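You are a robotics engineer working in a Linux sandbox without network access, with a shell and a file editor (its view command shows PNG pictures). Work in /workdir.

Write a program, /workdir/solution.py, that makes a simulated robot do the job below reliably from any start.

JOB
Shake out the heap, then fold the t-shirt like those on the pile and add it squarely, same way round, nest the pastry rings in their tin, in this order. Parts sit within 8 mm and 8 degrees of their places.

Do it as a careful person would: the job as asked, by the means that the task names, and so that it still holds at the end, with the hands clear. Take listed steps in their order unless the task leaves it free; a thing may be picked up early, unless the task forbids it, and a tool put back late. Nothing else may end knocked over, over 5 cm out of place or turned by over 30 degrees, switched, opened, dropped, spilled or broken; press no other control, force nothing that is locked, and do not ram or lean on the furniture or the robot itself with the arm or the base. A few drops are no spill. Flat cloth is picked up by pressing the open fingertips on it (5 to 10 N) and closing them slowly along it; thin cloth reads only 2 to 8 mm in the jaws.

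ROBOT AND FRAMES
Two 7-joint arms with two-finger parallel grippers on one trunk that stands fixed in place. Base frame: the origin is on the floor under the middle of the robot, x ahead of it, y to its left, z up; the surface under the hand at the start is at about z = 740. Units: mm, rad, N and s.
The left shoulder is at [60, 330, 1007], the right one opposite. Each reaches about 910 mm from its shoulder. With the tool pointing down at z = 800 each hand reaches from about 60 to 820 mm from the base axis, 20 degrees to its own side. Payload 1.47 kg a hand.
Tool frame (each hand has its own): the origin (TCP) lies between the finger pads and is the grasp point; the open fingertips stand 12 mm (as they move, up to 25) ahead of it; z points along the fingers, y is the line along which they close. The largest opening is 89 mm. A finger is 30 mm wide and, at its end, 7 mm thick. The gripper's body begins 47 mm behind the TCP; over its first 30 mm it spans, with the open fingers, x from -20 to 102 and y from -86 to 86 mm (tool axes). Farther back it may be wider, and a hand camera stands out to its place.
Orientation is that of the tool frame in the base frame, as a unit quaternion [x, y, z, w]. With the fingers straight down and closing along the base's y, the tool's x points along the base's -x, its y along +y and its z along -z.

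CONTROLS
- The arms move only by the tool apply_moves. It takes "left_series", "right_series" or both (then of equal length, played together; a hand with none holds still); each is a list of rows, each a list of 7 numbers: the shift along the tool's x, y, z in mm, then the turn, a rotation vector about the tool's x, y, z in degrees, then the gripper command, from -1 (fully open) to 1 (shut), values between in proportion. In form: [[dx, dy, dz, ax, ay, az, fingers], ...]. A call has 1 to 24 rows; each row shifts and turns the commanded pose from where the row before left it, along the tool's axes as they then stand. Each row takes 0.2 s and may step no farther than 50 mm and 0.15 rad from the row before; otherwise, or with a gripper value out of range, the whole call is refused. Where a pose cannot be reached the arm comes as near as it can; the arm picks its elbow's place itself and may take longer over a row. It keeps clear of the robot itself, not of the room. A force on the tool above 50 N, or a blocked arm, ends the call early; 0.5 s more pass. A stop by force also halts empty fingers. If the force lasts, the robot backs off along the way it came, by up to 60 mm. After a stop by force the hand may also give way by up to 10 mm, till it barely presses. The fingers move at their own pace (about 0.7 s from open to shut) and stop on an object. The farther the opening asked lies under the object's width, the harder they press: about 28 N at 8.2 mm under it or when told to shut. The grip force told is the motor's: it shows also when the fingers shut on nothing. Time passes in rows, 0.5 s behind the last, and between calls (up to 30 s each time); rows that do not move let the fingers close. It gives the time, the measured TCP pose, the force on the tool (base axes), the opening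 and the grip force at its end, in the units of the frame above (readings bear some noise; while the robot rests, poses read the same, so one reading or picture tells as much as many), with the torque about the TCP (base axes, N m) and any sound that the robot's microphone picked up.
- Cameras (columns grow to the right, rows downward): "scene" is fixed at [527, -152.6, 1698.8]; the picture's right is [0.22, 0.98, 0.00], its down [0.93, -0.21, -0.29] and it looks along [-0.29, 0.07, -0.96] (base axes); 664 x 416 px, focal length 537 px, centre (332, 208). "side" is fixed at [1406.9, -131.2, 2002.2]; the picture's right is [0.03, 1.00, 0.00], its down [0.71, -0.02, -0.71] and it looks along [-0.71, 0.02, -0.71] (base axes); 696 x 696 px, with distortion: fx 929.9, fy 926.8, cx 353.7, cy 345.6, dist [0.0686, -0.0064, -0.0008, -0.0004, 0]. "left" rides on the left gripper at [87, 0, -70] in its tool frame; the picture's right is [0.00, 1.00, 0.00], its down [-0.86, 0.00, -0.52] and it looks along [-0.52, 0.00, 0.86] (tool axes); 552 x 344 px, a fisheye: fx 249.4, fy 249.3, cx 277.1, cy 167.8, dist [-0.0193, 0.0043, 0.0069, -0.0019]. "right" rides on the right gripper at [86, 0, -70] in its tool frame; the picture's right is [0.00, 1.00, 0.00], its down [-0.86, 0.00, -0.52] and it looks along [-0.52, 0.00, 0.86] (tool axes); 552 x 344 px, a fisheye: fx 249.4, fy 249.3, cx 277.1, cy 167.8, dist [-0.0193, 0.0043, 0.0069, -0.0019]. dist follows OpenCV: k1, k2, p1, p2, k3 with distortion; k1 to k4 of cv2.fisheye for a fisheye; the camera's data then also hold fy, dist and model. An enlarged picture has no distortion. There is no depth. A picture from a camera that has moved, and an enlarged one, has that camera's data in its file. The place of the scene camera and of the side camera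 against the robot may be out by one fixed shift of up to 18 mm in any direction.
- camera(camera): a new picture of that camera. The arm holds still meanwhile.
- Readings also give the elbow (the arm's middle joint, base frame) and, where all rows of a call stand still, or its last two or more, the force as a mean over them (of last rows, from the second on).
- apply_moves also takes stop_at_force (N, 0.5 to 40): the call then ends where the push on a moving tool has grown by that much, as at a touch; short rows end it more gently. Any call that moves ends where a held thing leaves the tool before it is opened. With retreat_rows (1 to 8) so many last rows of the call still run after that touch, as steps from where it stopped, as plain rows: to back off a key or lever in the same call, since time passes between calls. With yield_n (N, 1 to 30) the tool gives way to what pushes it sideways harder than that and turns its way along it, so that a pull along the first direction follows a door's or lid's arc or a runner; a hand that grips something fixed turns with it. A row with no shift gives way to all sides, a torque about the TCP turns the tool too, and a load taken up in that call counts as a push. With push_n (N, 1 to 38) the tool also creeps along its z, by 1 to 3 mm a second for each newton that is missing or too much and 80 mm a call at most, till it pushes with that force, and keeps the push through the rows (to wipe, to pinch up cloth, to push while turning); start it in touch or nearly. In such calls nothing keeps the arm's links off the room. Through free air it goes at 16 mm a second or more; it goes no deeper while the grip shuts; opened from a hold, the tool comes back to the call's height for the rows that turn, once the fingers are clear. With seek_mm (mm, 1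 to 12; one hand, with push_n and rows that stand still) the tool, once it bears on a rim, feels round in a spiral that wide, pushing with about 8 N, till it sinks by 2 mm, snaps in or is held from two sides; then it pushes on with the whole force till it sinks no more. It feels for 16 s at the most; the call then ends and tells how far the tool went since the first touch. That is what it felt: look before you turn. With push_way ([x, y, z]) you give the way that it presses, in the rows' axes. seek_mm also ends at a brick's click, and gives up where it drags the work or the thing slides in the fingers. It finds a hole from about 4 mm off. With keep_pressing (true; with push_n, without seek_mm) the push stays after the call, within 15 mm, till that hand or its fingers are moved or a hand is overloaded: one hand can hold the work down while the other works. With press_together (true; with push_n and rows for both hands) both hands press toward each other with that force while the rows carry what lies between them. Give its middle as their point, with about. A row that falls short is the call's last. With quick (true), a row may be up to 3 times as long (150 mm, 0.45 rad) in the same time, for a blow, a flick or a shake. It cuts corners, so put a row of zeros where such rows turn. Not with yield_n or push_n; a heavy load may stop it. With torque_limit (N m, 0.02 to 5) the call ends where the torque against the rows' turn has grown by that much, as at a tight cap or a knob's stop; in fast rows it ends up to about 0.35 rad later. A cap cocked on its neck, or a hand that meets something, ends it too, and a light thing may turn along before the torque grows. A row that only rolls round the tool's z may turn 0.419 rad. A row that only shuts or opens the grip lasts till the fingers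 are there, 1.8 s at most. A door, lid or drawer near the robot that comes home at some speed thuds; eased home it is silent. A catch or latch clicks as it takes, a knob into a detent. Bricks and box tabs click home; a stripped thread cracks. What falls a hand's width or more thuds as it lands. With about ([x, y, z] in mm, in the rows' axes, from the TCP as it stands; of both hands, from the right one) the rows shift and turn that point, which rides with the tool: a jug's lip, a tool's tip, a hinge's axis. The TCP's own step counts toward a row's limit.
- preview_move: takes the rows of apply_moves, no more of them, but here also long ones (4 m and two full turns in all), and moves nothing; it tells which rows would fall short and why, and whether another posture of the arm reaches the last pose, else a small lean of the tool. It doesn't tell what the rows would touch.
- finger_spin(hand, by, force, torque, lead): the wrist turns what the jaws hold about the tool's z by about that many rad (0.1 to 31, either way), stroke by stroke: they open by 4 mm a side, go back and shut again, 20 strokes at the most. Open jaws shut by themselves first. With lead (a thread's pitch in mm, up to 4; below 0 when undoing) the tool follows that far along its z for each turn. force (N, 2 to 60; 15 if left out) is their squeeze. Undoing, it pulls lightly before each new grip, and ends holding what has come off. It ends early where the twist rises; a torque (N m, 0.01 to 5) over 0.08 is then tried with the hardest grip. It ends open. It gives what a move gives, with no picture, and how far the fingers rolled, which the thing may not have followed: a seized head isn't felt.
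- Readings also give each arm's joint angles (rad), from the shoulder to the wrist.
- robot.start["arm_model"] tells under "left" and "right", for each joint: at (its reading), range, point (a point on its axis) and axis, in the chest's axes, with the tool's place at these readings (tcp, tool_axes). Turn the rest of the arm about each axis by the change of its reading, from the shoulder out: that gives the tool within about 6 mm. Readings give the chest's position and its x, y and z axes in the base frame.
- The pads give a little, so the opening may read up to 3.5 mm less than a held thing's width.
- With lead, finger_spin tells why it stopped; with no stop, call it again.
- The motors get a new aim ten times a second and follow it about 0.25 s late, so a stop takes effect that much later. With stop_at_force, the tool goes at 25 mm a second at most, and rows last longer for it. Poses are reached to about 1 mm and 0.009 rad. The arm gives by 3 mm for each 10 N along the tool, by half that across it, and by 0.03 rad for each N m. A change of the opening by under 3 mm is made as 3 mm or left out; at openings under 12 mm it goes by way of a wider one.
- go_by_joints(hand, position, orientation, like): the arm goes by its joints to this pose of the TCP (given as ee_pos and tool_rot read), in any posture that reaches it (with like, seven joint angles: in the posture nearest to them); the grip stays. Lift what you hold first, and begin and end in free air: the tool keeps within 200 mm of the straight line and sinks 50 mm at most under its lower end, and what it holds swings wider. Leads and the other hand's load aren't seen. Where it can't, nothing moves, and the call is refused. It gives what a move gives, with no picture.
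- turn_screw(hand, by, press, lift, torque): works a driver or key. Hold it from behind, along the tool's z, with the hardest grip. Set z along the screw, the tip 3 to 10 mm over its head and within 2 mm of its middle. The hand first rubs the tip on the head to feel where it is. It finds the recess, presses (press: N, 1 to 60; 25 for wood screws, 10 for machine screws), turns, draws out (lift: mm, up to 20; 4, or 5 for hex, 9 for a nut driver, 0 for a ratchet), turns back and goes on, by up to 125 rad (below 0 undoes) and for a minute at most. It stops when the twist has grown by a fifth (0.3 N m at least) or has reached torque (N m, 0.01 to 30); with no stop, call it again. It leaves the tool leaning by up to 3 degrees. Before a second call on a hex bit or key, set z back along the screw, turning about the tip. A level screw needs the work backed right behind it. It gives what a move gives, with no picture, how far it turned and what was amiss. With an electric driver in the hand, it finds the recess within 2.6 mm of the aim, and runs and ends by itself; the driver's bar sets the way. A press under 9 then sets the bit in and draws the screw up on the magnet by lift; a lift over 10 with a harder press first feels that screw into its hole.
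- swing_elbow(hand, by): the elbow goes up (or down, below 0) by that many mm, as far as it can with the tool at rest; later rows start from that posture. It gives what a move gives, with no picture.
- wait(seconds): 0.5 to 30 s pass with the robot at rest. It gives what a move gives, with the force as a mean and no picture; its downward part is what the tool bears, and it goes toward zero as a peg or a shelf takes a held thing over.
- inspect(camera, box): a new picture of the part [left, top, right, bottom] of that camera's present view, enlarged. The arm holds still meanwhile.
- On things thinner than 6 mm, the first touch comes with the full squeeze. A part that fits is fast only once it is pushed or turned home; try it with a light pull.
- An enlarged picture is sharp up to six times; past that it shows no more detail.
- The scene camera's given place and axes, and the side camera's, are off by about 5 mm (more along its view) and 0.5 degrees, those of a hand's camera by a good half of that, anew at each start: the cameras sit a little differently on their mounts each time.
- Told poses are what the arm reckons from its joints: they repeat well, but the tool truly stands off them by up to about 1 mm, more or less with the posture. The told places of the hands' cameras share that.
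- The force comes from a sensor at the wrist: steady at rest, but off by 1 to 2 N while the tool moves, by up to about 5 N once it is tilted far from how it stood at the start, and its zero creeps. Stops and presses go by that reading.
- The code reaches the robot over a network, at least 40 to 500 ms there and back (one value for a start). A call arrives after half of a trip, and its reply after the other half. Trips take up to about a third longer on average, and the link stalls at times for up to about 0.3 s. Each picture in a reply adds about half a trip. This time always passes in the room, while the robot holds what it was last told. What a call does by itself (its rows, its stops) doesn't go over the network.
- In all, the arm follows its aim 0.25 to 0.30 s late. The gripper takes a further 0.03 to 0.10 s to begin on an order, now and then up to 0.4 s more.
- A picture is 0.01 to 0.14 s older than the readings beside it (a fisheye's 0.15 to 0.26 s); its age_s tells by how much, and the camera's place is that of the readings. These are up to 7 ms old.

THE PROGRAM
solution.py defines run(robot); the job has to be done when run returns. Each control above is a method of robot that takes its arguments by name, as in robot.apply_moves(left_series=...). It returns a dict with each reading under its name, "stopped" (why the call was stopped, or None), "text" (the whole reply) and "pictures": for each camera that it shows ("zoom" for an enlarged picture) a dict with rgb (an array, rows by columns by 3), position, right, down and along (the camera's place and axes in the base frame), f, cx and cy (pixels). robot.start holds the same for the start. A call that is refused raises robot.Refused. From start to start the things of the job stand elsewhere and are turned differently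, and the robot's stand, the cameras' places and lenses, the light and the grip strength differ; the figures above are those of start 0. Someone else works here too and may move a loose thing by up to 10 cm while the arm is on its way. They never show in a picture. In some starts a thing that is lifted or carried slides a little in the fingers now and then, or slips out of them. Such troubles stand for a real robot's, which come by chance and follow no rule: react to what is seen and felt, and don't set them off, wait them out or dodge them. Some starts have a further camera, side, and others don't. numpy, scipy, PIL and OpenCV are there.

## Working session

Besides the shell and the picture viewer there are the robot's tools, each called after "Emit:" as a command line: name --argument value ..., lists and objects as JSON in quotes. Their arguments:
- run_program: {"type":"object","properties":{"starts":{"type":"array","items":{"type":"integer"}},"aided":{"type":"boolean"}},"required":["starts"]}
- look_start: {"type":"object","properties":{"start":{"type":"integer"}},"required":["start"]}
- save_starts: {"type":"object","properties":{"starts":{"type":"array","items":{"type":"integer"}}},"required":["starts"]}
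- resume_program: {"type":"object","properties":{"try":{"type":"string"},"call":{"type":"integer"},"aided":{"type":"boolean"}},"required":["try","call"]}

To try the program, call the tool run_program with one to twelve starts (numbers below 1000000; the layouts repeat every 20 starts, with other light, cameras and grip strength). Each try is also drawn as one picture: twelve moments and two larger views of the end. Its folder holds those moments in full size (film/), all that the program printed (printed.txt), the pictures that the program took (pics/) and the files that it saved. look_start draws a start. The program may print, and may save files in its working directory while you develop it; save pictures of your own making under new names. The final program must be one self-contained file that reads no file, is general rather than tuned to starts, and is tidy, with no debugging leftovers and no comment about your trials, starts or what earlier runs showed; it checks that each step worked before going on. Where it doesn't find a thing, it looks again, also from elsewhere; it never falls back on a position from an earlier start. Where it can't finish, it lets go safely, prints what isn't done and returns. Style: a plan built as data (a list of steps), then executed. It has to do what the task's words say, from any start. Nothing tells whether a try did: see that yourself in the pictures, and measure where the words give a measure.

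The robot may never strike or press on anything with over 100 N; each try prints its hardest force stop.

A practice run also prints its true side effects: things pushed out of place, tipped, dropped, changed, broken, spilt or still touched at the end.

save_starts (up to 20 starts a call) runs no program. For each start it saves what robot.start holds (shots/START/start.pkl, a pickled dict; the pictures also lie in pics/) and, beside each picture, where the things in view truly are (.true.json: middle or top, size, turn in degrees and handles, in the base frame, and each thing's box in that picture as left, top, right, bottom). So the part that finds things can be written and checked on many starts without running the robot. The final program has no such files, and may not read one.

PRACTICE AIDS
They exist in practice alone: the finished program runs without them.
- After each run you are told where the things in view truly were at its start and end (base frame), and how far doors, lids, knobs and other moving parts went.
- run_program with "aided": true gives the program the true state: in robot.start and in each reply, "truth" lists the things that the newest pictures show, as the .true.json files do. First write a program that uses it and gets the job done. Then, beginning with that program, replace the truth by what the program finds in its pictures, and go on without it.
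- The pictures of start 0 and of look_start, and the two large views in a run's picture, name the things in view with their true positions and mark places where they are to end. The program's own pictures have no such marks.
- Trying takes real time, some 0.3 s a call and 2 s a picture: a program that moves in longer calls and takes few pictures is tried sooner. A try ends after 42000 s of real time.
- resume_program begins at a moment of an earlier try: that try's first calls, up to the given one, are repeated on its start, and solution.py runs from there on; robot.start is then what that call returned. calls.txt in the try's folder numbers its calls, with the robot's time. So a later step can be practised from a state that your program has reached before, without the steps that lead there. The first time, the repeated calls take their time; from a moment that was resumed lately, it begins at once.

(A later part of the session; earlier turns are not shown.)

View /workdir/runs/008_start12/film.png

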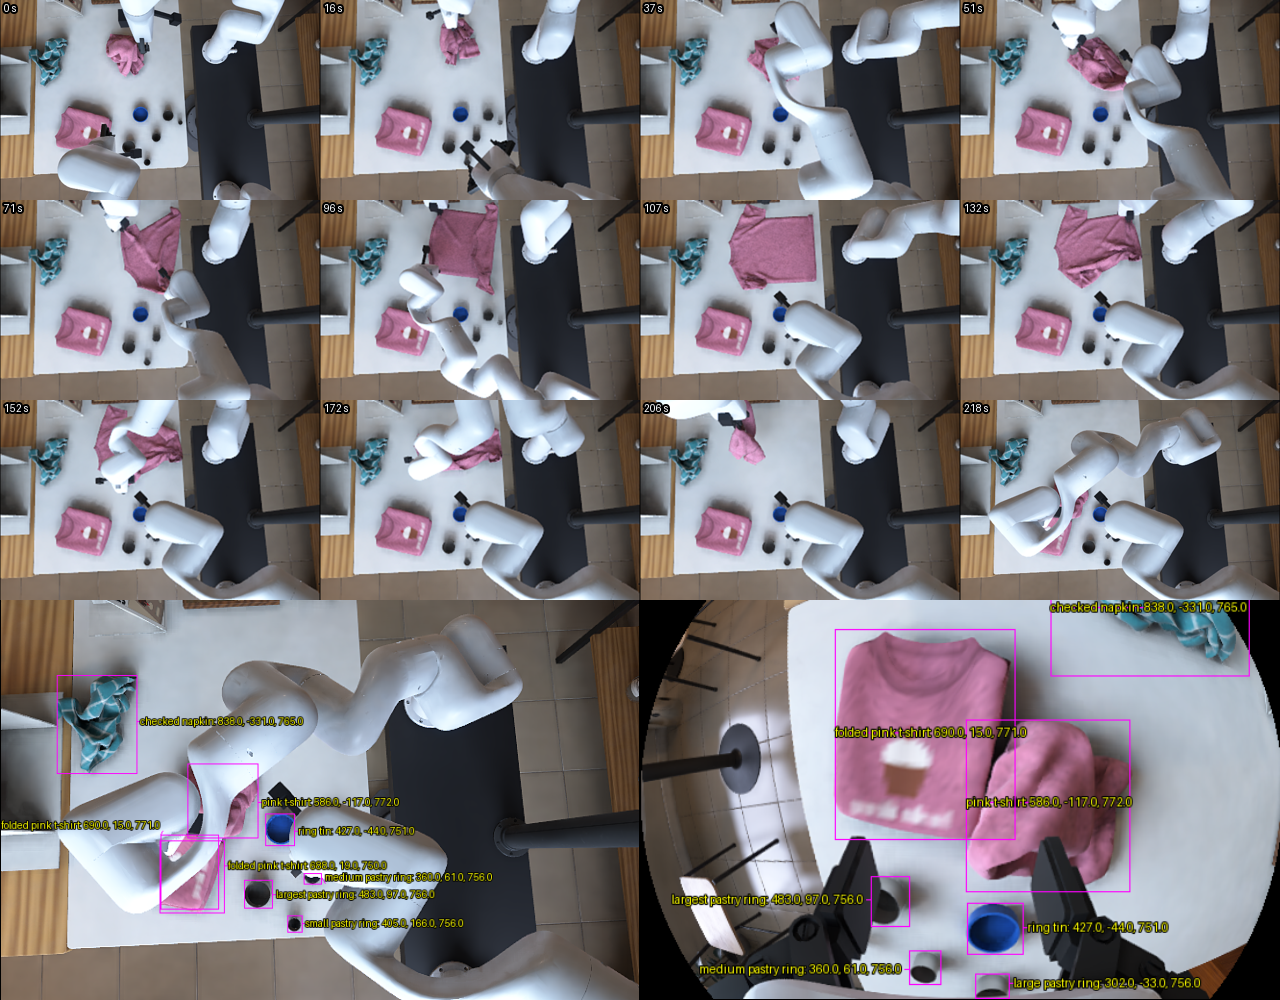

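View /workdir/runs/008_start13/film.png

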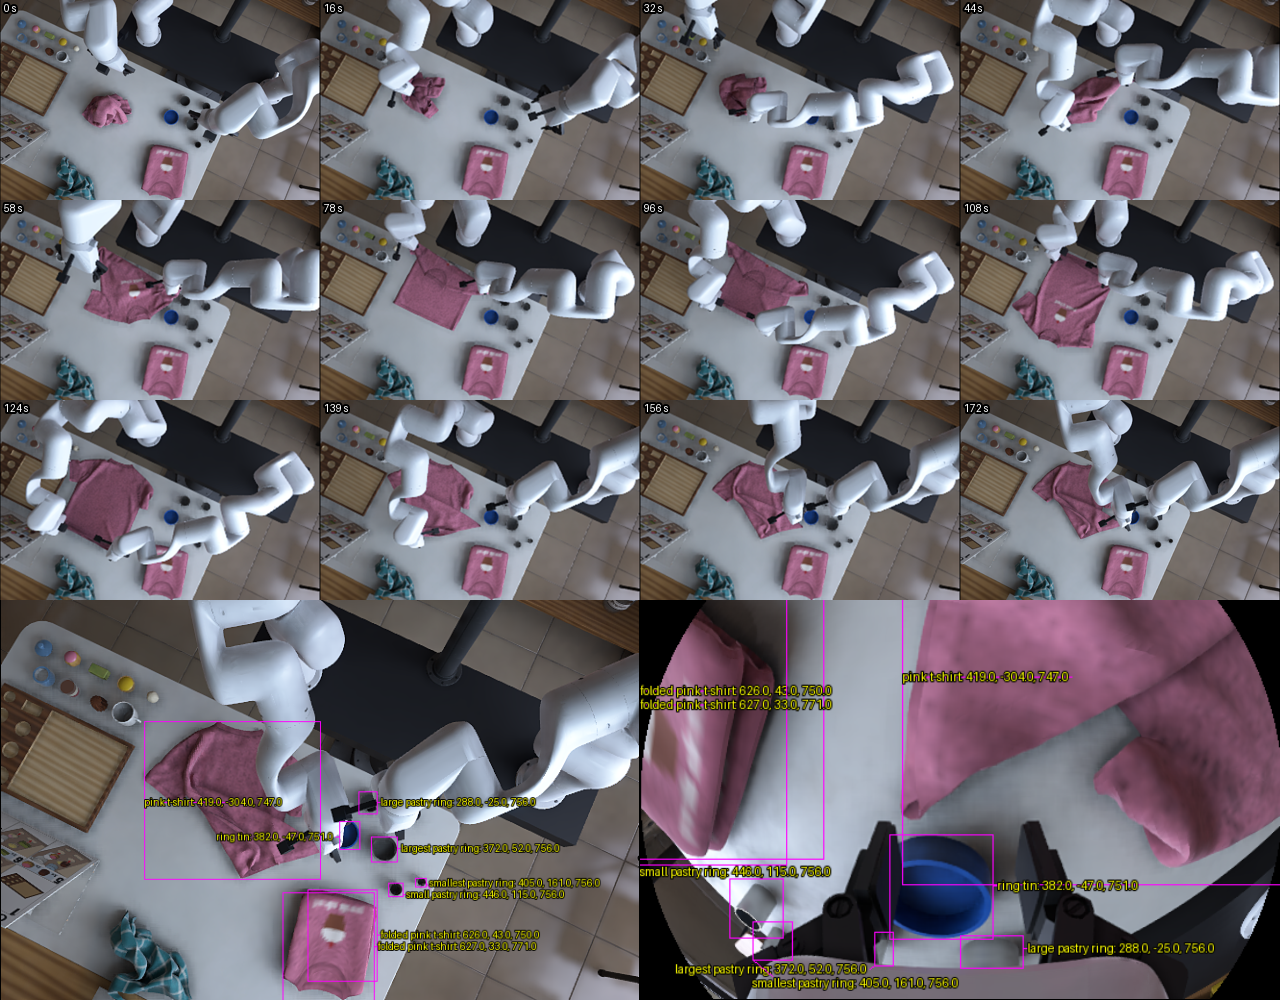

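View /workdir/runs/008_start10/film.png

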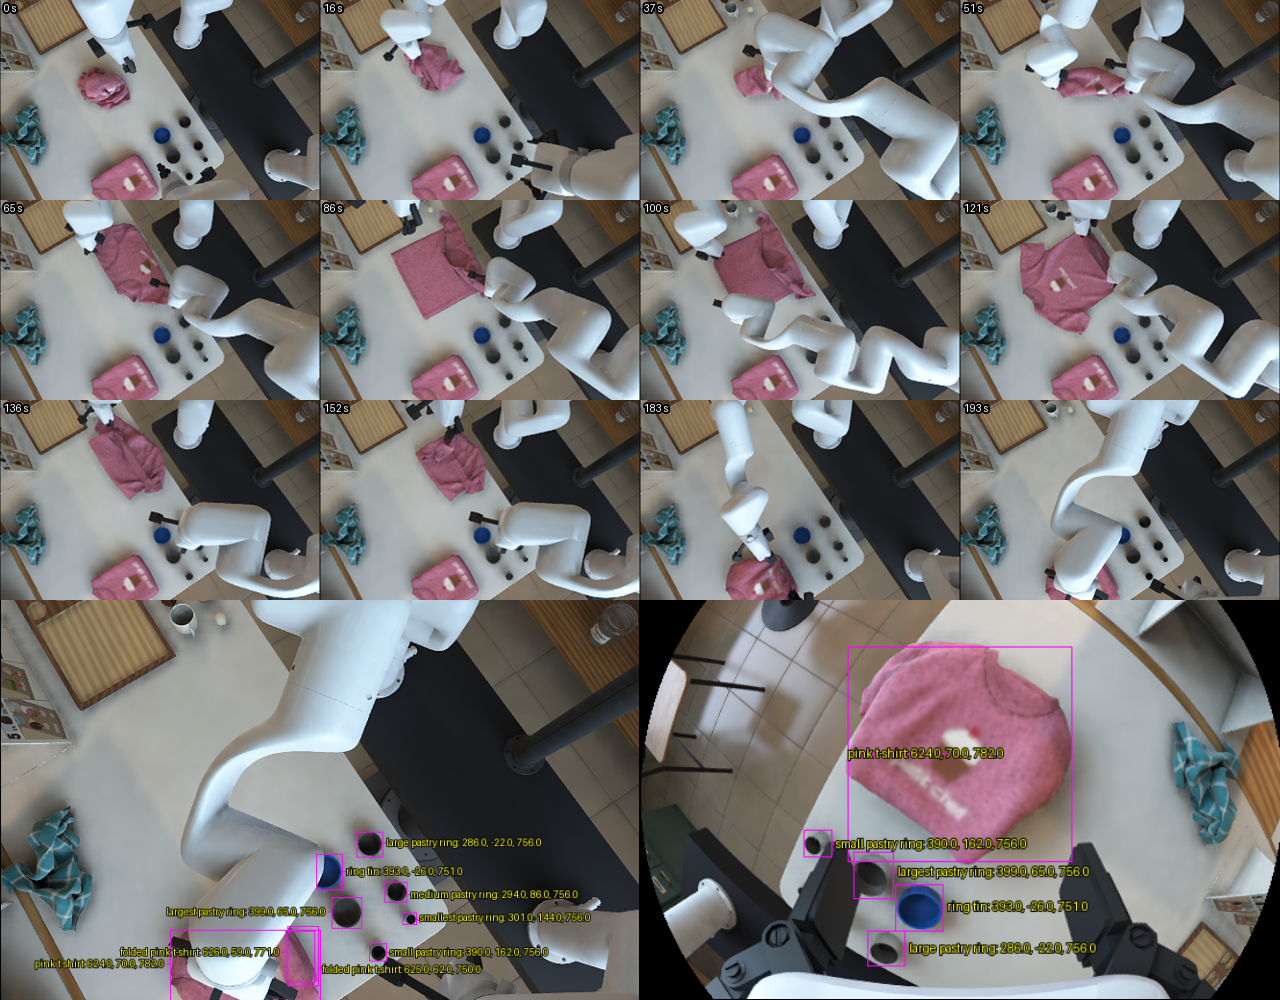

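View /workdir/runs/008_start11/film.png

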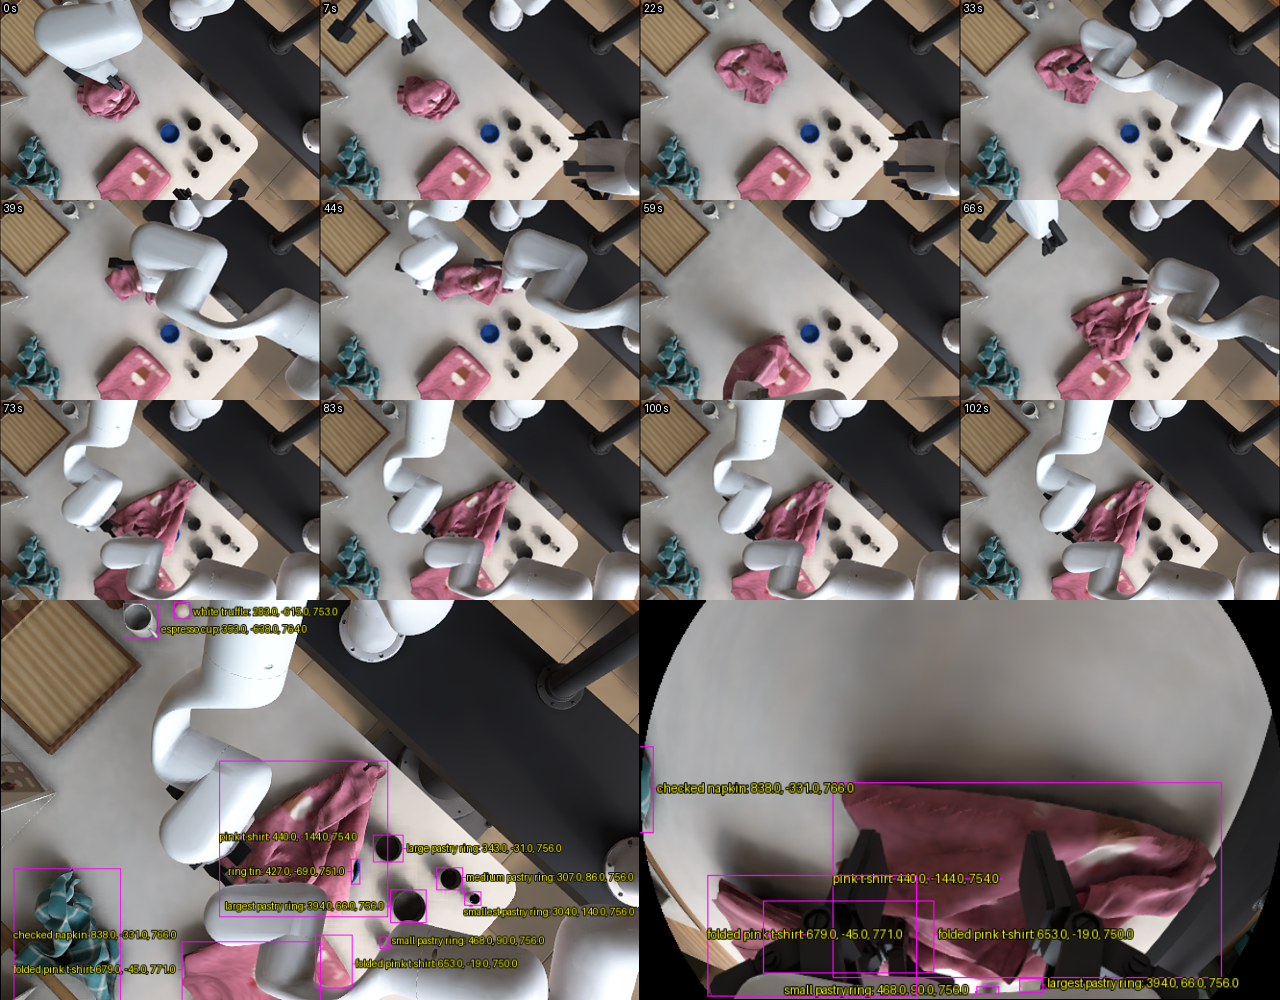

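View /workdir/runs/008_start9/film.png

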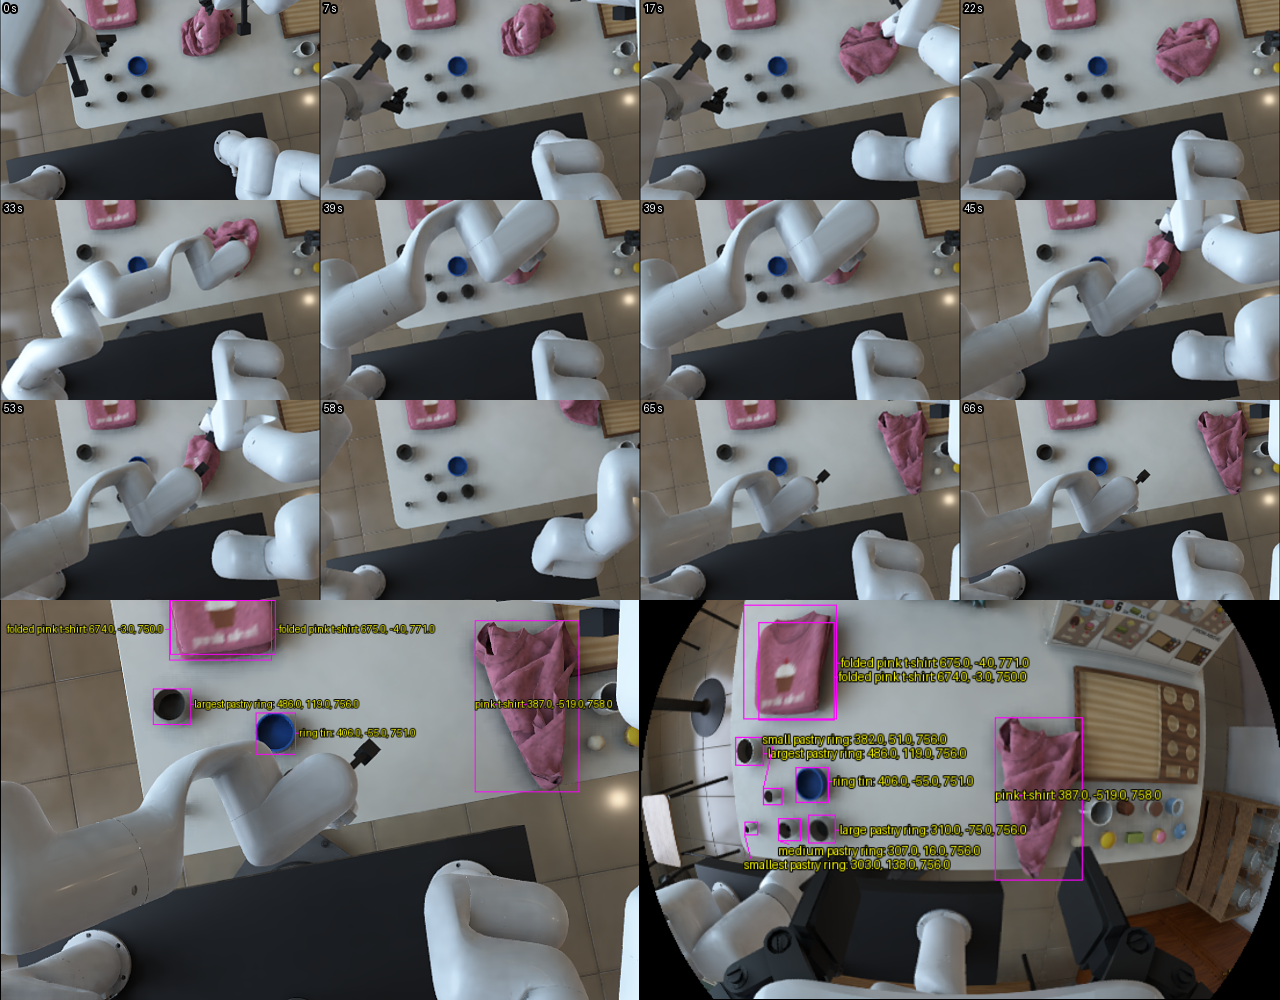

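```bash
cd /workdir; cat devlog.py; for s in 9 11; do echo == $s; head -c 5200 runs/008_start$s/log.txt | cut -c1-230 | tail -n 28; done
```

```text
"""development only: a robot wrapper that logs calls and keeps the truth"""
import time, os, json, pickle, numpy as np
_L = None
def log(*a):
    global _L
    if _L is None: _L = open('log.txt', 'w')
    print(*[np.round(x, 1).tolist() if isinstance(x, (np.ndarray, np.floating, float)) else x for x in a], file=_L, flush=True)
class Spy:
    def __init__(s, robot):
        s.r = robot; s.start = robot.start; s.Refused = robot.Refused; s.n = 0; s.truth = {}; s.t = 0; s.keep(robot.start)
    def keep(s, r):
        for t in r.get('truth') or []:
            k = t['name']
            if k.startswith('folded'): k += ' top' if t['centre'][2] > 760 else ' low'
            s.truth[k] = t
    def __getattr__(s, name):
        f = getattr(s.r, name)
        def g(**k):
            t0 = time.time(); s.n += 1
            r = f(**k); s.keep(r); s.t = r.get('time', s.t)
            opts = {a: b for a, b in k.items() if not a.endswith('series') and a not in ('orientation', 'like', 'position')}
            log('#%d %s %.0fs t=%s' % (s.n, name, time.time() - t0, s.t), opts, 'STOP ' + str(r['stopped']) if r['stopped'] else '')
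            for h in ('left', 'right'):
                if h + '_series' in k or k.get('hand') == h:
                    log('    ', h, len(k.get(h + '_series', [])), r[h + '_ee_pos'], 'F', r[h + '_wrist_force'], 'open', r[h + '_opening'], 'q', np.array(r[h + '_joint angles']))
            if 'short' in r.get('text', '') or r['stopped']: log('     text:', ' | '.join(l for l in r['text'].split('\n') if not l.startswith(('left_','right_','chest','time')))[:500])
            if name in ('camera', 'inspect'):
                t = s.truth.get('pink t-shirt')
                if t and r.get('truth'): log('     truth', json.dumps({a: b for a, b in t.items() if a not in ('name', 'box')}).replace('.0,', ',').replace('.0]', ']'))
            return r
        return g
def start_number(): return int(os.getcwd().split('start')[-1])
== 9
     left 3 [260.9, -149.7, 949.1] F [-0.3, -0.2, -0.2] open 6.4 q [0.4, 0.2, 0.8, 1.9, -0.2, 1.1, 0.4]
#14 apply_moves 56s t=42.1 {'quick': True} 
     right 2 [434.6, -392.5, 1202.4] F [-0.7, -0.2, -0.2] open 88.8 q [-0.1, -0.6, -0.0, 2.0, 0.0, 1.3, -0.2]
#15 inspect 10s t=42.1 {'camera': 'right', 'box': [147, 3, 407, 263]} 
     truth {"centre": [345, -242, 798], "corners": [[419, -376, 744], [484, -313, 755], [281, -113, 896], [235, -159, 891]], "top_z": 939, "own_corners": [[361, -206, 742], [415, -365, 742], [446, -292, 741], [260, -147, 910]], "l
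left holds (3, 39)
pinch right [464.0, -331.7] spin -38.5 lean 0.0 W 38
#16 apply_moves 69s t=44.6 {'quick': True} 
     right 6 [464.4, -330.0, 774.1] F [-0.3, -0.1, 1.0] open 38.4 q [-0.2, 0.2, 0.2, 2.5, -0.1, 0.5, 0.7]
#17 apply_moves 382s t=52.8 {'push_n': 8} 
     right 11 [465.8, -332.4, 771.7] F [-1.2, -0.7, 7.8] open 8.8 q [-0.2, 0.2, 0.2, 2.5, -0.1, 0.5, 0.7]
pinched {'right': 8.8}
#18 apply_moves 103s t=56.2 {'quick': True} STOP stopped in row 11 (left hand): the held thing left the tool; the commanded pose is now the measured one
     left 16 [464.1, -97.2, 1181.1] F [-0.2, -0.4, 0.1] open 0.0 q [0.4, 0.4, 0.7, 1.0, -0.3, 1.6, 0.0]
     right 16 [462.0, -531.0, 1177.2] F [-0.3, -0.2, -0.9] open 4.8 q [-0.4, -0.0, -0.1, 1.5, -0.0, 1.7, -0.5]
     text: left joints allow a turn about the tool's z of: [3.142, -3.142] | right joints allow a turn about the tool's z of: [3.491, -2.443] | stopped in row 11 (left hand): the held thing left the tool; the commanded pose is now
OFF stopped in row 11 (left hand): the held thing left the tool; the commanded pose is now the measured one
#19 camera 6s t=56.2 {'camera': 'side'} 
     truth {"centre": [457, -539, 957], "corners": [[481, -623, 818], [526, -570, 885], [461, -467, 957], [388, -539, 772]], "top_z": 1166, "own_corners": [[518, -593, 862], [488, -493, 1086], [471, -473, 947], [463, -583, 741]], 
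#20 apply_moves 40s t=58.3 {'quick': True} 
     left 4 [640.5, -98.2, 1109.6] F [0.1, -0.2, -0.2] open 0.0 q [0.3, 0.7, 0.6, 0.9, -0.4, 1.3, -0.2]
     right 4 [640.8, -532.0, 1109.0] F [-0.3, 0.0, -1.1] open 4.8 q [-0.3, 0.5, -0.1, 1.0, 0.0, 1.6, -0.4]
#21 camera 6s t=58.3 {'camera': 'side'} 
     truth {"centre": [608, -526, 893], "corners": [[461, -576, 746], [684, -541, 955], [682, -481, 875], [501, -488, 743]], "top_z": 1100, "own_corners": [[649, -578, 782], [668, -497, 1018], [651, -465, 882], [463, -565, 746]], 
HOLD (1, 410) (1, 101)
#22 apply_moves 80s t=61.6 {} 
     left 11 [265.6, -111.8, 848.2] F [-0.2, -0.9, -0.2] open 0.0 q [0.4, 0.3, 0.8, 2.1, -0.3, 0.8, 0.4]
     right 11 [243.4, -516.4, 781.2] F [1.2, 
== 11
     left 3 [260.0, -150.0, 950.3] F [0.0, -0.2, -0.2] open 4.4 q [0.3, 0.3, 1.0, 1.9, -0.3, 1.1, 0.4]
#14 apply_moves 49s t=42.2 {'quick': True} 
     right 2 [434.8, -392.2, 1202.3] F [0.1, 0.0, 0.1] open 88.7 q [-0.1, -0.6, -0.0, 2.0, 0.0, 1.3, -0.2]
#15 inspect 5s t=42.2 {'camera': 'right', 'box': [147, 3, 407, 263]} 
     truth {"centre": [332, -238, 798], "corners": [[439, -378, 757], [462, -302, 745], [286, -109, 902], [232, -126, 920]], "top_z": 938, "own_corners": [[355, -151, 742], [402, -345, 742], [450, -295, 741], [255, -142, 910]], "l
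left holds (3, 41)
pinch right [426.4, -356.1] spin -59.8 lean 0.0 W 38
#16 apply_moves 56s t=44.2 {'quick': True} 
     right 5 [426.1, -355.5, 773.8] F [0.0, -0.3, 1.5] open 38.0 q [-0.3, 0.1, 0.3, 2.6, -0.0, 0.4, 1.0]
#17 apply_moves 355s t=52.7 {'push_n': 8} 
     right 11 [429.0, -355.6, 771.5] F [1.0, 0.0, 8.0] open 6.8 q [-0.3, 0.1, 0.3, 2.6, -0.0, 0.4, 1.0]
pinched {'right': 6.8}
#18 apply_moves 131s t=56.4 {'quick': True} STOP stopped in row 10 (right hand): the held thing left the tool; the commanded pose is now the measured one
     left 16 [520.4, -98.5, 1180.1] F [0.2, 0.1, -0.2] open 4.4 q [0.3, 0.5, 0.8, 0.9, -0.4, 1.5, -0.0]
     right 16 [519.4, -531.6, 1175.7] F [0.0, -0.1, -0.1] open 0.0 q [-0.4, 0.2, -0.1, 1.2, 0.0, 1.8, -0.4]
     text: left joints allow a turn about the tool's z of: [3.142, -3.142] | right joints allow a turn about the tool's z of: [3.491, -2.618] | stopped in row 10 (right hand): the held thing left the tool; the commanded pose is no
OFF stopped in row 10 (right hand): the held thing left the tool; the commanded pose is now the measured one
#19 camera 5s t=56.4 {'camera': 'side'} 
     truth {"centre": [535, -131, 963], "corners": [[524, -235, 849], [621, -110, 952], [505, -71, 846], [467, -153, 875]], "top_z": 1171, "own_corners": [[467, -153, 875], [500, -124, 742], [557, -113, 789], [524, -95, 1141]], "l
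#20 apply_moves 58s t=58.8 {'quick': True} 
     left 3 [639.0, -98.2, 1111.3] F [0.0, 0.2, -0.3] open 4.4 q [0.3, 0.7, 0.7, 0.9, -0.5, 1.3, -0.1]
     right 3 [640.0, -531.3, 1112.2] F [0.1, -0.1, -0.1] open 0.0 q [-0.3, 0.5, -0.0, 1.0, 0.0, 1.6, -0.3]
#21 camera 7s t=58.8 {'camera': 'side'} 
     truth {"centre": [623, -124, 904], "corners": [[646, -199, 785], [722, -115, 965], [539, -68, 785], [497, -129, 747]], "top_z": 1104, "own_corners": [[559, -109, 813], [509, -119, 742], [539, -135, 769], [647, -97, 1072]], "l
HOLD (3, 40) (3, 436)
#22 apply_moves 115s t=62.7 {} 
     left 11 [266.6, -114.0, 848.1] F [0.1, 0.4, -0.1] open 4.4 q [0.3, 0.3, 0.9, 2.1, -0.3, 0.8, 0.4]
     right 11 [246.4, -516.1, 776.5] F [-0.2, -0.1, -0.1] open 0.
```

View /workdir/runs/007_start5/film.png

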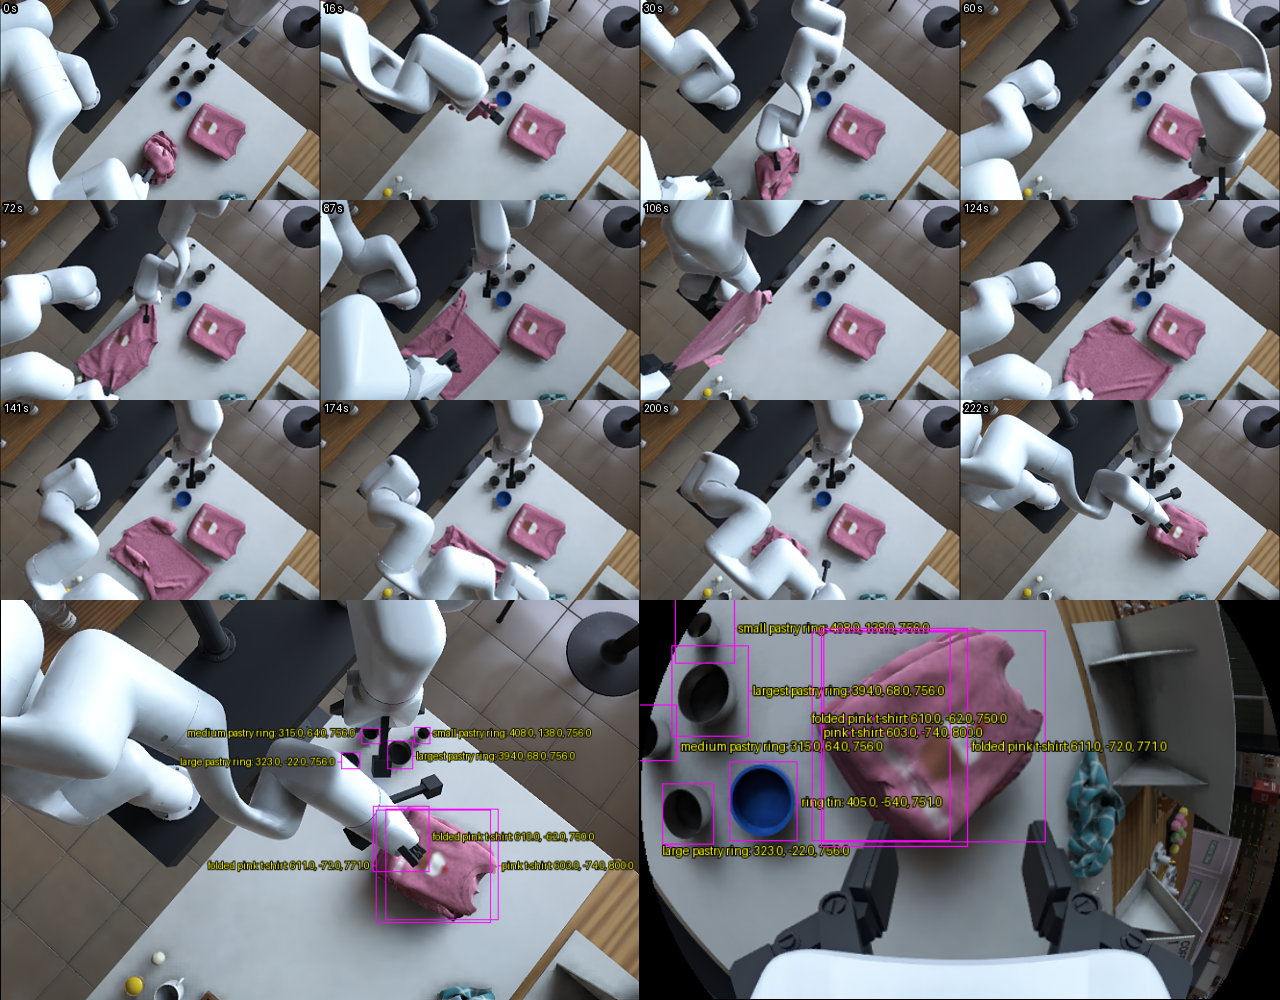

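```bash
cd /workdir; ls viz pics | head -60; ls /tmp/*.png /tmp/t 2>/dev/null | head -80; grep -n "def " exp007.py
```

```text
pics:

viz:
a.png
b.png
scene.png
side_a.png
side_b.png
side_c.png
/tmp/t:
a.txt
b.txt
test007.py
test008.py
x_start0
x_start5
8:    def __init__(s, robot, S):
13:    def T(s): return s.spy.truth['pink t-shirt']
14:    def C(s): return np.array(s.T()['own_corners'])[:, :2]
15:    def snap(s): s.a.call('camera', camera=s.side)
16:    def look(s, hand=R, xy=(470, -370), h=560, spin=0., z=744, pre=()):
25:    def near(s, xy):
27:    def held(s, hand):
29:    def holds(s, hand): return s.a.opening(hand) > .7
30:    def pinch(s, grips, W=None, z=0):
47:    def pinch_try(s, grips, inward, **k):
54:    def tip(s, hand, origin):
59:    def corner(s, hand, t, inward):
62:    def release(s, hands):
64:    def go(s, *legs, **k):
66:    def shake(s, goals, way):
68:    def stretch(s, most):
72:    def raise_both(s, d, z, spins=(None, None), yc=-365):
77:    def lay_both(s, start, end):
82:    def unfold(s):
134:    def frame(s):
138:    def local(s): return (s.pts - s.o) @ np.array([s.u, s.v]).T
139:    def world(s, u, v): return s.o + u * s.u + v * s.v
140:    def arc(s, p0, p1, rise, z1):
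145:    def fold_in(s, t, sg, line, inset_u=0):
151:    def fold(s):
166:    def carry(s):
171:        def low(tipxy, g, z=TABLE, sn=sn, cs=cs, d=d):
194:def run(robot):
```

```bash
cd /workdir; sed -n 134,193p exp007.py | cut -c1-260; grep -E "truth|fold|pinch |frame|packet" runs/007_start5/log.txt | tail -n 34 | sed -e 's/"corners": \[\[[^"]*\]\], //' | cut -c1-300
```

```text
    def frame(s):
        c = s.C(); n = np.array(s.T()['neck'][:2]); m = c[:2].mean(0); u = (n - m) / length(n - m); v = np.array([-u[1], u[0]])
        q = (s.pts - m) @ np.array([u, v]).T; band = q[abs(q[:, 1]) < 70, 0]
        s.o = m + u * band.min(); s.u, s.v = u, v; s.len = band.max() - band.min(); log('frame', s.o, bearing(u), 'len', s.len)
    def local(s): return (s.pts - s.o) @ np.array([s.u, s.v]).T
    def world(s, u, v): return s.o + u * s.u + v * s.v
    def arc(s, p0, p1, rise, z1):
        n = max(5, int(length(p1 - p0) / 22)); legs = []
        for t in np.linspace(0, np.pi, n + 1)[1:]:
            legs.append({R: to(at(p0 + (p1 - p0) * (1 - np.cos(t)) / 2, 768 + (z1 - 768) * t / np.pi + rise * np.sin(t)))})
        s.go(*legs)
    def fold_in(s, t, sg, line, inset_u=0):
        g = np.array([t[0] + inset_u, t[1] - sg * (s.W / 2 + 8)]); p0 = s.world(*g)
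        s.pinch_try({R: (p0, bearing(s.v))}, {R: -sg * s.v})
        rho = abs(g[1]) - line; p1 = s.world(g[0], sg * (line - rho + 4))
        s.arc(p0, p1, .6 * rho, 778)
        s.look(pre=s.release([R]))
    def fold(s):
        s.frame()
        for sg in (1, -1):
            q = s.local(); q = q[q[:, 0] > 200]; t = q[np.argmax(sg * q[:, 1])]; log('sleeve fold', sg, t)
            if sg * t[1] > 125: s.fold_in(t, sg, 90)
            q = s.local(); q = q[q[:, 0] < 120]; t = q[np.argmax(sg * q[:, 1] - q[:, 0])]; log('hem fold', sg, t)
            if sg * t[1] > 110: s.fold_in(t, sg, 76, 22)
        for n in range(3):
            q = s.local(); t = q[np.argmax(abs(q[:, 1]))]; log('widest', t)
            if abs(t[1]) < 120: break
            s.fold_in(t, np.sign(t[1]), 80)
        q = s.local(); band = q[abs(q[:, 1]) < 40, 0]; top = q[abs(q[:, 1]) < 80, 0].max(); u0 = band.min() + s.W / 2 + 8
        p0 = s.world(u0, 0); s.pinch_try({R: (p0, bearing(s.u))}, {R: s.u}, z=5)
        s.arc(p0, s.world(top - 28 - s.W / 2 - 8, 0), 130, 785)
        s.look(pre=s.release([R]), xy=s.world(320, 0), h=420, z=750); s.snap()
    def carry(s):
        a = s.a; q = s.local(); mid = (np.percentile(q[:, 1], 3) + np.percentile(q[:, 1], 97)) / 2
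        edge = q[abs(q[:, 1] - mid) < 30, 0].min(); log('packet', q.min(0), q.max(0), 'edge', edge, mid)
        d = s.u; E = s.world(edge, mid); spin = wrap(bearing(d) - 90); tilt = s.scoop
        sn, cs = np.sin(np.radians(tilt)), np.cos(np.radians(tilt))
        def low(tipxy, g, z=TABLE, sn=sn, cs=cs, d=d):
            return at(tipxy + d * (g / 2 * cs - TIP * sn), z + TIP * cs + (g / 2 + 7) * sn)
        if tilt == 10:
            g = 56; p = low(E - 2 * d, g, TABLE + 14)
            s.go({R: to(p + 60 * UP, spin, tilt * d, g)}, {R: to(p), 'step': 35}, step=FAST)
            legs = [{R: to(), 'rows': 6}] + [{R: to(p + at(s.v, 0) * .3 * (1 - i % 2), gap=w)} for i, w in enumerate([*np.arange(g - 6, 11, -6.), 0, 0, 0])]
            a.move(*legs, push_n=8); bite = 20
        else:
            g = 44 if tilt == 55 else 36; p = low(E - 14 * d, g, TABLE + 8)
            s.go({R: to(p + 60 * UP, spin, tilt * d, g)}, {R: to(p), 'step': 35}, step=FAST)
            a.move({R: to(p - 14 * UP)}, step=3, stop_at_force=3); z = a.place(R)[2] - (p[2] - 748) + .5; log('touch', z); z = min(z, 744)
            s.go({R: to(low(E - 14 * d, g, z))}, {R: to(low(E + 28 * d, g, z))}); s.snap(); a.call('camera', camera=R)
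            s.go({R: to(low(E + 30 * d, 10, z + 1), gap=10), 'rows': 4}, {R: to(low(E + 30 * d, 10, z + 2), gap=0), 'rows': 3}); bite = 24
        log('packet grip', a.opening(R))
        if not s.holds(R): s.snap(); raise Fail('packet grip')
        p = a.place(R); D = unit(s.pile_dir); final = s.pile_dir + 90
        s.go({R: to(at(p[:2] + 50 * d, 880), lean=25 * d)}, {R: to(at(p[:2] + 130 * d, 1060), lean=(0, 0))}); s.snap()
        far = s.pile + 135 * D
        s.go({R: to(at(s.pile * .5 + p[:2] * .5 + 60 * D, 1060), final), 'rows': 14}, {R: to(at(far, 1040), lean=25 * D)}, {R: to(), 'rows': 3}, step=40); s.snap()
        s5 = np.sqrt(.5); Ef = s.pile - (114.5 - bite) * D
        s.go({R: to(at(far - 10 * D, 1000)), 'step': 25}, {R: to(low(Ef, 8, 786, s5, s5, D), lean=45 * D)}, step=35); s.snap()
        s.go({R: to(low(Ef, 30, 784, s5, s5, D), gap=30), 'rows': 3}, {R: to(low(Ef - 45 * D, 30, 784, s5, s5, D))}, {R: to(low(Ef - 60 * D, 30, 880, s5, s5, D))}, step=25)
        s.look(xy=s.pile, h=400, spin=outward(R, s.pile), z=790); s.snap()
     truth {"centre": [335, -398, 747], "top_z": 771, "own_corners": [[463, -397, 742], [318, -578, 753], [439, -586, 748], [283, -144, 759]], "lies_open": 0.54, "neck": [449, -328, 742]}
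pinch right [422.5, -569.8] spin -62.6 lean 0.0 W 40
     truth {"centre": [440, -372, 1071], "top_z": 1177, "own_corners": [[450, -219, 882], [415, -505, 860], [471, -595, 1158], [445, -126, 1160]], "lies_open": 0.17, "neck": [476, -375, 1093]}
     truth {"centre": [639, -370, 1008], "top_z": 1119, "own_corners": [[613, -200, 820], [583, -504, 797], [672, -590, 1105], [652, -134, 1098]], "lies_open": 0.23, "neck": [683, -376, 1030]}
     truth {"centre": [333, -377, 746], "top_z": 767, "own_corners": [[547, -235, 748], [515, -556, 743], [263, -557, 759], [246, -147, 754]], "lies_open": 0.72, "neck": [335, -378, 747]}
pinch left [516.1, -256.1] spin -95.7 lean 10.9 W 40
pinch right [488.2, -526.3] spin -95.7 lean 0.0 W 40
     truth {"centre": [242, -368, 959], "top_z": 1159, "own_corners": [[225, -189, 1140], [232, -532, 1130], [291, -522, 830], [279, -210, 835]], "lies_open": 0.17, "neck": [257, -368, 767]}
     truth {"centre": [502, -365, 745], "top_z": 769, "own_corners": [[696, -199, 741], [708, -503, 741], [433, -521, 741], [418, -208, 746]], "lies_open": 0.89, "neck": [305, -369, 743]}
frame [709.1, -350.7] -177.4 len 413.2
sleeve fold 1 [244.5, 202.5]
pinch right [472.7, -536.0] spin 2.6 lean 0.0 W 40
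     truth {"centre": [496, -345, 748], "top_z": 775, "own_corners": [[697, -203, 742], [668, -518, 745], [422, -420, 752], [419, -208, 746]], "lies_open": 0.69, "neck": [308, -381, 743]}
hem fold 1 [46.2, 155.4]
pinch right [646.8, -481.0] spin 2.6 lean 0.0 W 40
     truth {"centre": [497, -342, 748], "top_z": 783, "own_corners": [[701, -215, 741], [665, -416, 760], [422, -421, 754], [419, -208, 746]], "lies_open": 0.64, "neck": [308, -381, 744]}
sleeve fold -1 [268.6, -195.0]
pinch right [433.3, -196.0] spin 2.6 lean 0.0 W 40
     truth {"centre": [495, -359, 750], "top_z": 782, "own_corners": [[669, -223, 742], [665, -411, 759], [416, -414, 753], [422, -344, 752]], "lies_open": 0.46, "neck": [304, -366, 744]}
hem fold -1 [19.7, -119.7]
pinch right [663.3, -261.0] spin 2.6 lean 0.0 W 40
     truth {"centre": [497, -357, 750], "top_z": 783, "own_corners": [[659, -253, 742], [667, -403, 758], [418, -413, 753], [426, -341, 752]], "lies_open": 0.45, "neck": [305, -367, 744]}
pinch right [689.8, -351.6] spin -87.4 lean 0.0 W 40
     truth {"centre": [423, -360, 757], "top_z": 801, "own_corners": [[424, -291, 772], [350, -409, 769], [423, -414, 752], [428, -339, 752]], "lies_open": 0.25, "neck": [310, -369, 744]}
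     truth {"centre": [423, -360, 757], "top_z": 801, "own_corners": [[424, -291, 772], [350, -409, 769], [423, -414, 752], [428, -339, 752]], "lies_open": 0.25, "neck": [310, -369, 744]}
packet [189.9, -93.5] [407.8, 88.9] edge 189.9 -4.7
     truth {"centre": [408, -361, 758], "top_z": 803, "own_corners": [[406, -291, 772], [337, -410, 768], [411, -415, 752], [415, -340, 753]], "lies_open": 0.23, "neck": [297, -372, 744]}
     truth {"centre": [408, -361, 758], "top_z": 803, "own_corners": [[406, -291, 772], [337, -410, 768], [411, -415, 752], [415, -340, 753]], "lies_open": 0.23, "neck": [297, -372, 744]}
packet grip 5.2
     truth {"centre": [368, -363, 953], "top_z": 1056, "own_corners": [[384, -279, 850], [375, -446, 845], [381, -414, 942], [366, -339, 966]], "lies_open": 0.1, "neck": [373, -367, 839]}
     truth {"centre": [753, -39, 935], "top_z": 1037, "own_corners": [[742, 36, 827], [756, -104, 817], [775, -88, 923], [755, -18, 948]], "lies_open": 0.1, "neck": [775, -43, 825]}
     truth {"centre": [602, -74, 799], "top_z": 825, "own_corners": [[688, 9, 794], [719, -123, 783], [622, -126, 802], [583, -44, 799]], "lies_open": 0.25, "neck": [706, -58, 793]}
     truth {"centre": [603, -74, 800], "top_z": 825, "own_corners": [[689, 10, 793], [719, -123, 783], [624, -125, 802], [584, -44, 799]], "lies_open": 0.25, "neck": [705, -58, 788]}
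     truth {"centre": [603, -74, 800], "top_z": 825, "own_corners": [[689, 10, 793], [719, -123, 783], [624, -125, 802], [584, -44, 799]], "lies_open": 0.25, "neck": [705, -58, 788]}
```

```bash
cd /workdir; for s in 8 10; do echo == $s; grep -E "truth|fold|frame|packet|scoop|extent|FLAT|flat|hang" runs/008_start$s/log.txt | tail -n 24 | sed -e 's/"corners": \[\[[^"]*\]\], //' | cut -c1-290; done; grep truth runs/008_start8/log.txt | tail -1
```

```text
== 8
     truth {"centre": [452, -355, 744], "top_z": 769, "own_corners": [[238, -195, 759], [230, -504, 756], [563, -592, 749], [577, -220, 765]], "lies_open": 0.93, "neck": [646, -348, 742]}
FLAT 0.9
flat [236.0, -196.0] [226.0, -504.0] 180.0 length 425.0
hang 409.4 d 277.5
     truth {"centre": [221, -360, 959], "top_z": 1180, "own_corners": [[220, -198, 1160], [219, -512, 1168], [172, -525, 828], [220, -203, 825]], "lies_open": 0.12, "neck": [212, -352, 764]}
     truth {"centre": [440, -353, 766], "top_z": 874, "own_corners": [[587, -198, 856], [584, -512, 862], [310, -504, 758], [360, -194, 741]], "lies_open": 0.76, "neck": [252, -350, 742]}
     truth {"centre": [353, -353, 746], "top_z": 767, "own_corners": [[239, -198, 750], [238, -517, 748], [306, -503, 751], [360, -194, 741]], "lies_open": 0.52, "neck": [252, -351, 742]}
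frame [450.0, -196.0] [444.0, -520.0] -1.0 width 324.1 extent [-9.9, -199.1] [209.3, 194.3]
sleeve fold 1 [131.6, 194.3] [123.6, 168.3]
     truth {"centre": [350, -341, 750], "top_z": 803, "own_corners": [[236, -209, 749], [270, -423, 770], [304, -394, 756], [360, -198, 741]], "lies_open": 0.41, "neck": [249, -360, 742]}
extent [-7.2, -195.1] [211.2, 112.1]
sleeve fold -1 [54.4, -195.1] [46.4, -169.1]
     truth {"centre": [350, -353, 753], "top_z": 788, "own_corners": [[233, -283, 759], [262, -408, 766], [291, -404, 753], [347, -288, 784]], "lies_open": 0.31, "neck": [254, -349, 742]}
extent [-10.2, -105.2] [214.3, 126.9]
     truth {"centre": [350, -353, 753], "top_z": 788, "own_corners": [[233, -283, 759], [262, -408, 766], [291, -404, 753], [347, -288, 784]], "lies_open": 0.31, "neck": [254, -349, 742]}
packet [-10.2, -105.2] [214.3, 126.9] edge -10.2 mid 6.5 sides -95.8 92.5
     truth {"centre": [350, -355, 753], "top_z": 784, "own_corners": [[235, -281, 759], [261, -408, 766], [290, -405, 753], [348, -294, 784]], "lies_open": 0.29, "neck": [254, -350, 742]}
     truth {"centre": [350, -355, 753], "top_z": 784, "own_corners": [[235, -281, 759], [261, -408, 766], [290, -405, 753], [348, -294, 784]], "lies_open": 0.29, "neck": [254, -350, 742]}
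scooped {'left': 8.8, 'right': 7.1}
     truth {"centre": [314, -355, 926], "top_z": 1037, "own_corners": [[293, -242, 818], [288, -420, 813], [282, -455, 853], [268, -321, 892]], "lies_open": 0.12, "neck": [336, -341, 831]}
     truth {"centre": [710, -32, 922], "top_z": 1026, "own_corners": [[709, 107, 814], [682, -124, 808], [670, -150, 854], [672, 37, 876]], "lies_open": 0.13, "neck": [732, -20, 832]}
     truth {"centre": [576, -15, 787], "top_z": 824, "own_corners": [[661, 95, 742], [674, -121, 770], [590, -137, 742], [591, 47, 782]], "lies_open": 0.34, "neck": [677, -5, 788]}
     truth {"centre": [577, -10, 784], "top_z": 810, "own_corners": [[662, 95, 742], [675, -121, 770], [589, -137, 741], [592, 53, 783]], "lies_open": 0.37, "neck": [678, -1, 788]}
     truth {"centre": [577, -10, 784], "top_z": 810, "own_corners": [[662, 95, 742], [675, -121, 770], [589, -137, 741], [592, 53, 783]], "lies_open": 0.37, "neck": [678, -1, 788]}
== 10
     truth {"centre": [445, -352, 745], "top_z": 765, "own_corners": [[292, -197, 749], [289, -493, 752], [552, -590, 746], [527, -139, 743]], "lies_open": 0.86, "neck": [631, -349, 742]}
FLAT 0.9
flat [262.0, -190.0] [256.0, -502.0] 179.0 length 385.9
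hang 364.2 d 281.0
     truth {"centre": [219, -383, 925], "top_z": 1127, "own_corners": [[222, -198, 1108], [224, -510, 1126], [191, -592, 818], [220, -182, 807]], "lies_open": 0.15, "neck": [195, -399, 731]}
     truth {"centre": [394, -386, 761], "top_z": 838, "own_corners": [[554, -201, 820], [552, -509, 836], [301, -620, 747], [287, -193, 755]], "lies_open": 0.78, "neck": [216, -411, 753]}
     truth {"centre": [338, -384, 748], "top_z": 776, "own_corners": [[334, -204, 761], [327, -502, 769], [306, -622, 747], [288, -193, 753]], "lies_open": 0.54, "neck": [215, -412, 748]}
frame [432.0, -232.0] [440.0, -538.0] -1.0 width 306.1 extent [-12.4, -202.4] [244.3, 243.1]
sleeve fold 1 [117.8, 243.1] [109.8, 189.0]
     truth {"centre": [339, -359, 751], "top_z": 792, "own_corners": [[338, -202, 761], [303, -435, 757], [324, -427, 792], [287, -188, 753]], "lies_open": 0.42, "neck": [213, -404, 737]}
extent [-12.1, -208.4] [244.4, 100.4]
sleeve fold -1 [151.7, -208.4] [143.7, -184.4]
     truth {"centre": [337, -378, 755], "top_z": 796, "own_corners": [[298, -335, 751], [303, -435, 756], [320, -430, 790], [287, -364, 762]], "lies_open": 0.32, "neck": [213, -403, 736]}
extent [-15.4, -105.4] [242.4, 100.4]
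     truth {"centre": [337, -378, 755], "top_z": 796, "own_corners": [[298, -335, 751], [303, -435, 756], [320, -430, 790], [287, -364, 762]], "lies_open": 0.32, "neck": [213, -403, 736]}
packet [-15.4, -105.4] [242.4, 100.4] edge -12.7 mid -5.3 sides -100.7 89.5
     truth {"centre": [336, -378, 755], "top_z": 793, "own_corners": [[297, -336, 751], [303, -436, 756], [318, -429, 790], [285, -365, 760]], "lies_open": 0.3, "neck": [213, -402, 737]}
     truth {"centre": [336, -378, 755], "top_z": 793, "own_corners": [[297, -336, 751], [303, -436, 756], [318, -429, 790], [285, -365, 760]], "lies_open": 0.3, "neck": [213, -402, 737]}
scooped {'left': 8.4, 'right': 8.1}
     truth {"centre": [307, -376, 924], "top_z": 1032, "own_corners": [[299, -280, 846], [297, -496, 866], [271, -453, 858], [256, -258, 863]], "lies_open": 0.14, "neck": [326, -404, 802]}
     truth {"centre": [747, 63, 914], "top_z": 1021, "own_corners": [[743, 158, 838], [731, -56, 854], [709, -16, 845], [705, 180, 852]], "lies_open": 0.13, "neck": [760, 37, 791]}
     truth {"centre": [626, 66, 784], "top_z": 815, "own_corners": [[687, 160, 750], [675, -46, 762], [665, -21, 783], [637, 179, 744]], "lies_open": 0.38, "neck": [748, 42, 764]}
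     truth {"centre": [624, 70, 782], "top_z": 812, "own_corners": [[686, 160, 747], [679, -45, 763], [666, -21, 782], [633, 179, 744]], "lies_open": 0.4, "neck": [750, 47, 769]}
     truth {"centre": [624, 70, 782], "top_z": 812, "own_corners": [[686, 160, 747], [679, -45, 763], [666, -21, 782], [633, 179, 744]], "lies_open": 0.4, "neck": [750, 47, 769]}
     truth {"centre": [577, -10, 784], "corners": [[676, -135, 789], [678, 101, 762], [484, 99, 806], [474, -86, 803]], "top_z": 810, "own_corners": [[662, 95, 742], [675, -121, 770], [589, -137, 741], [592, 53, 783]], "lies_open": 0.37, "neck": [678, -1, 788]}
```

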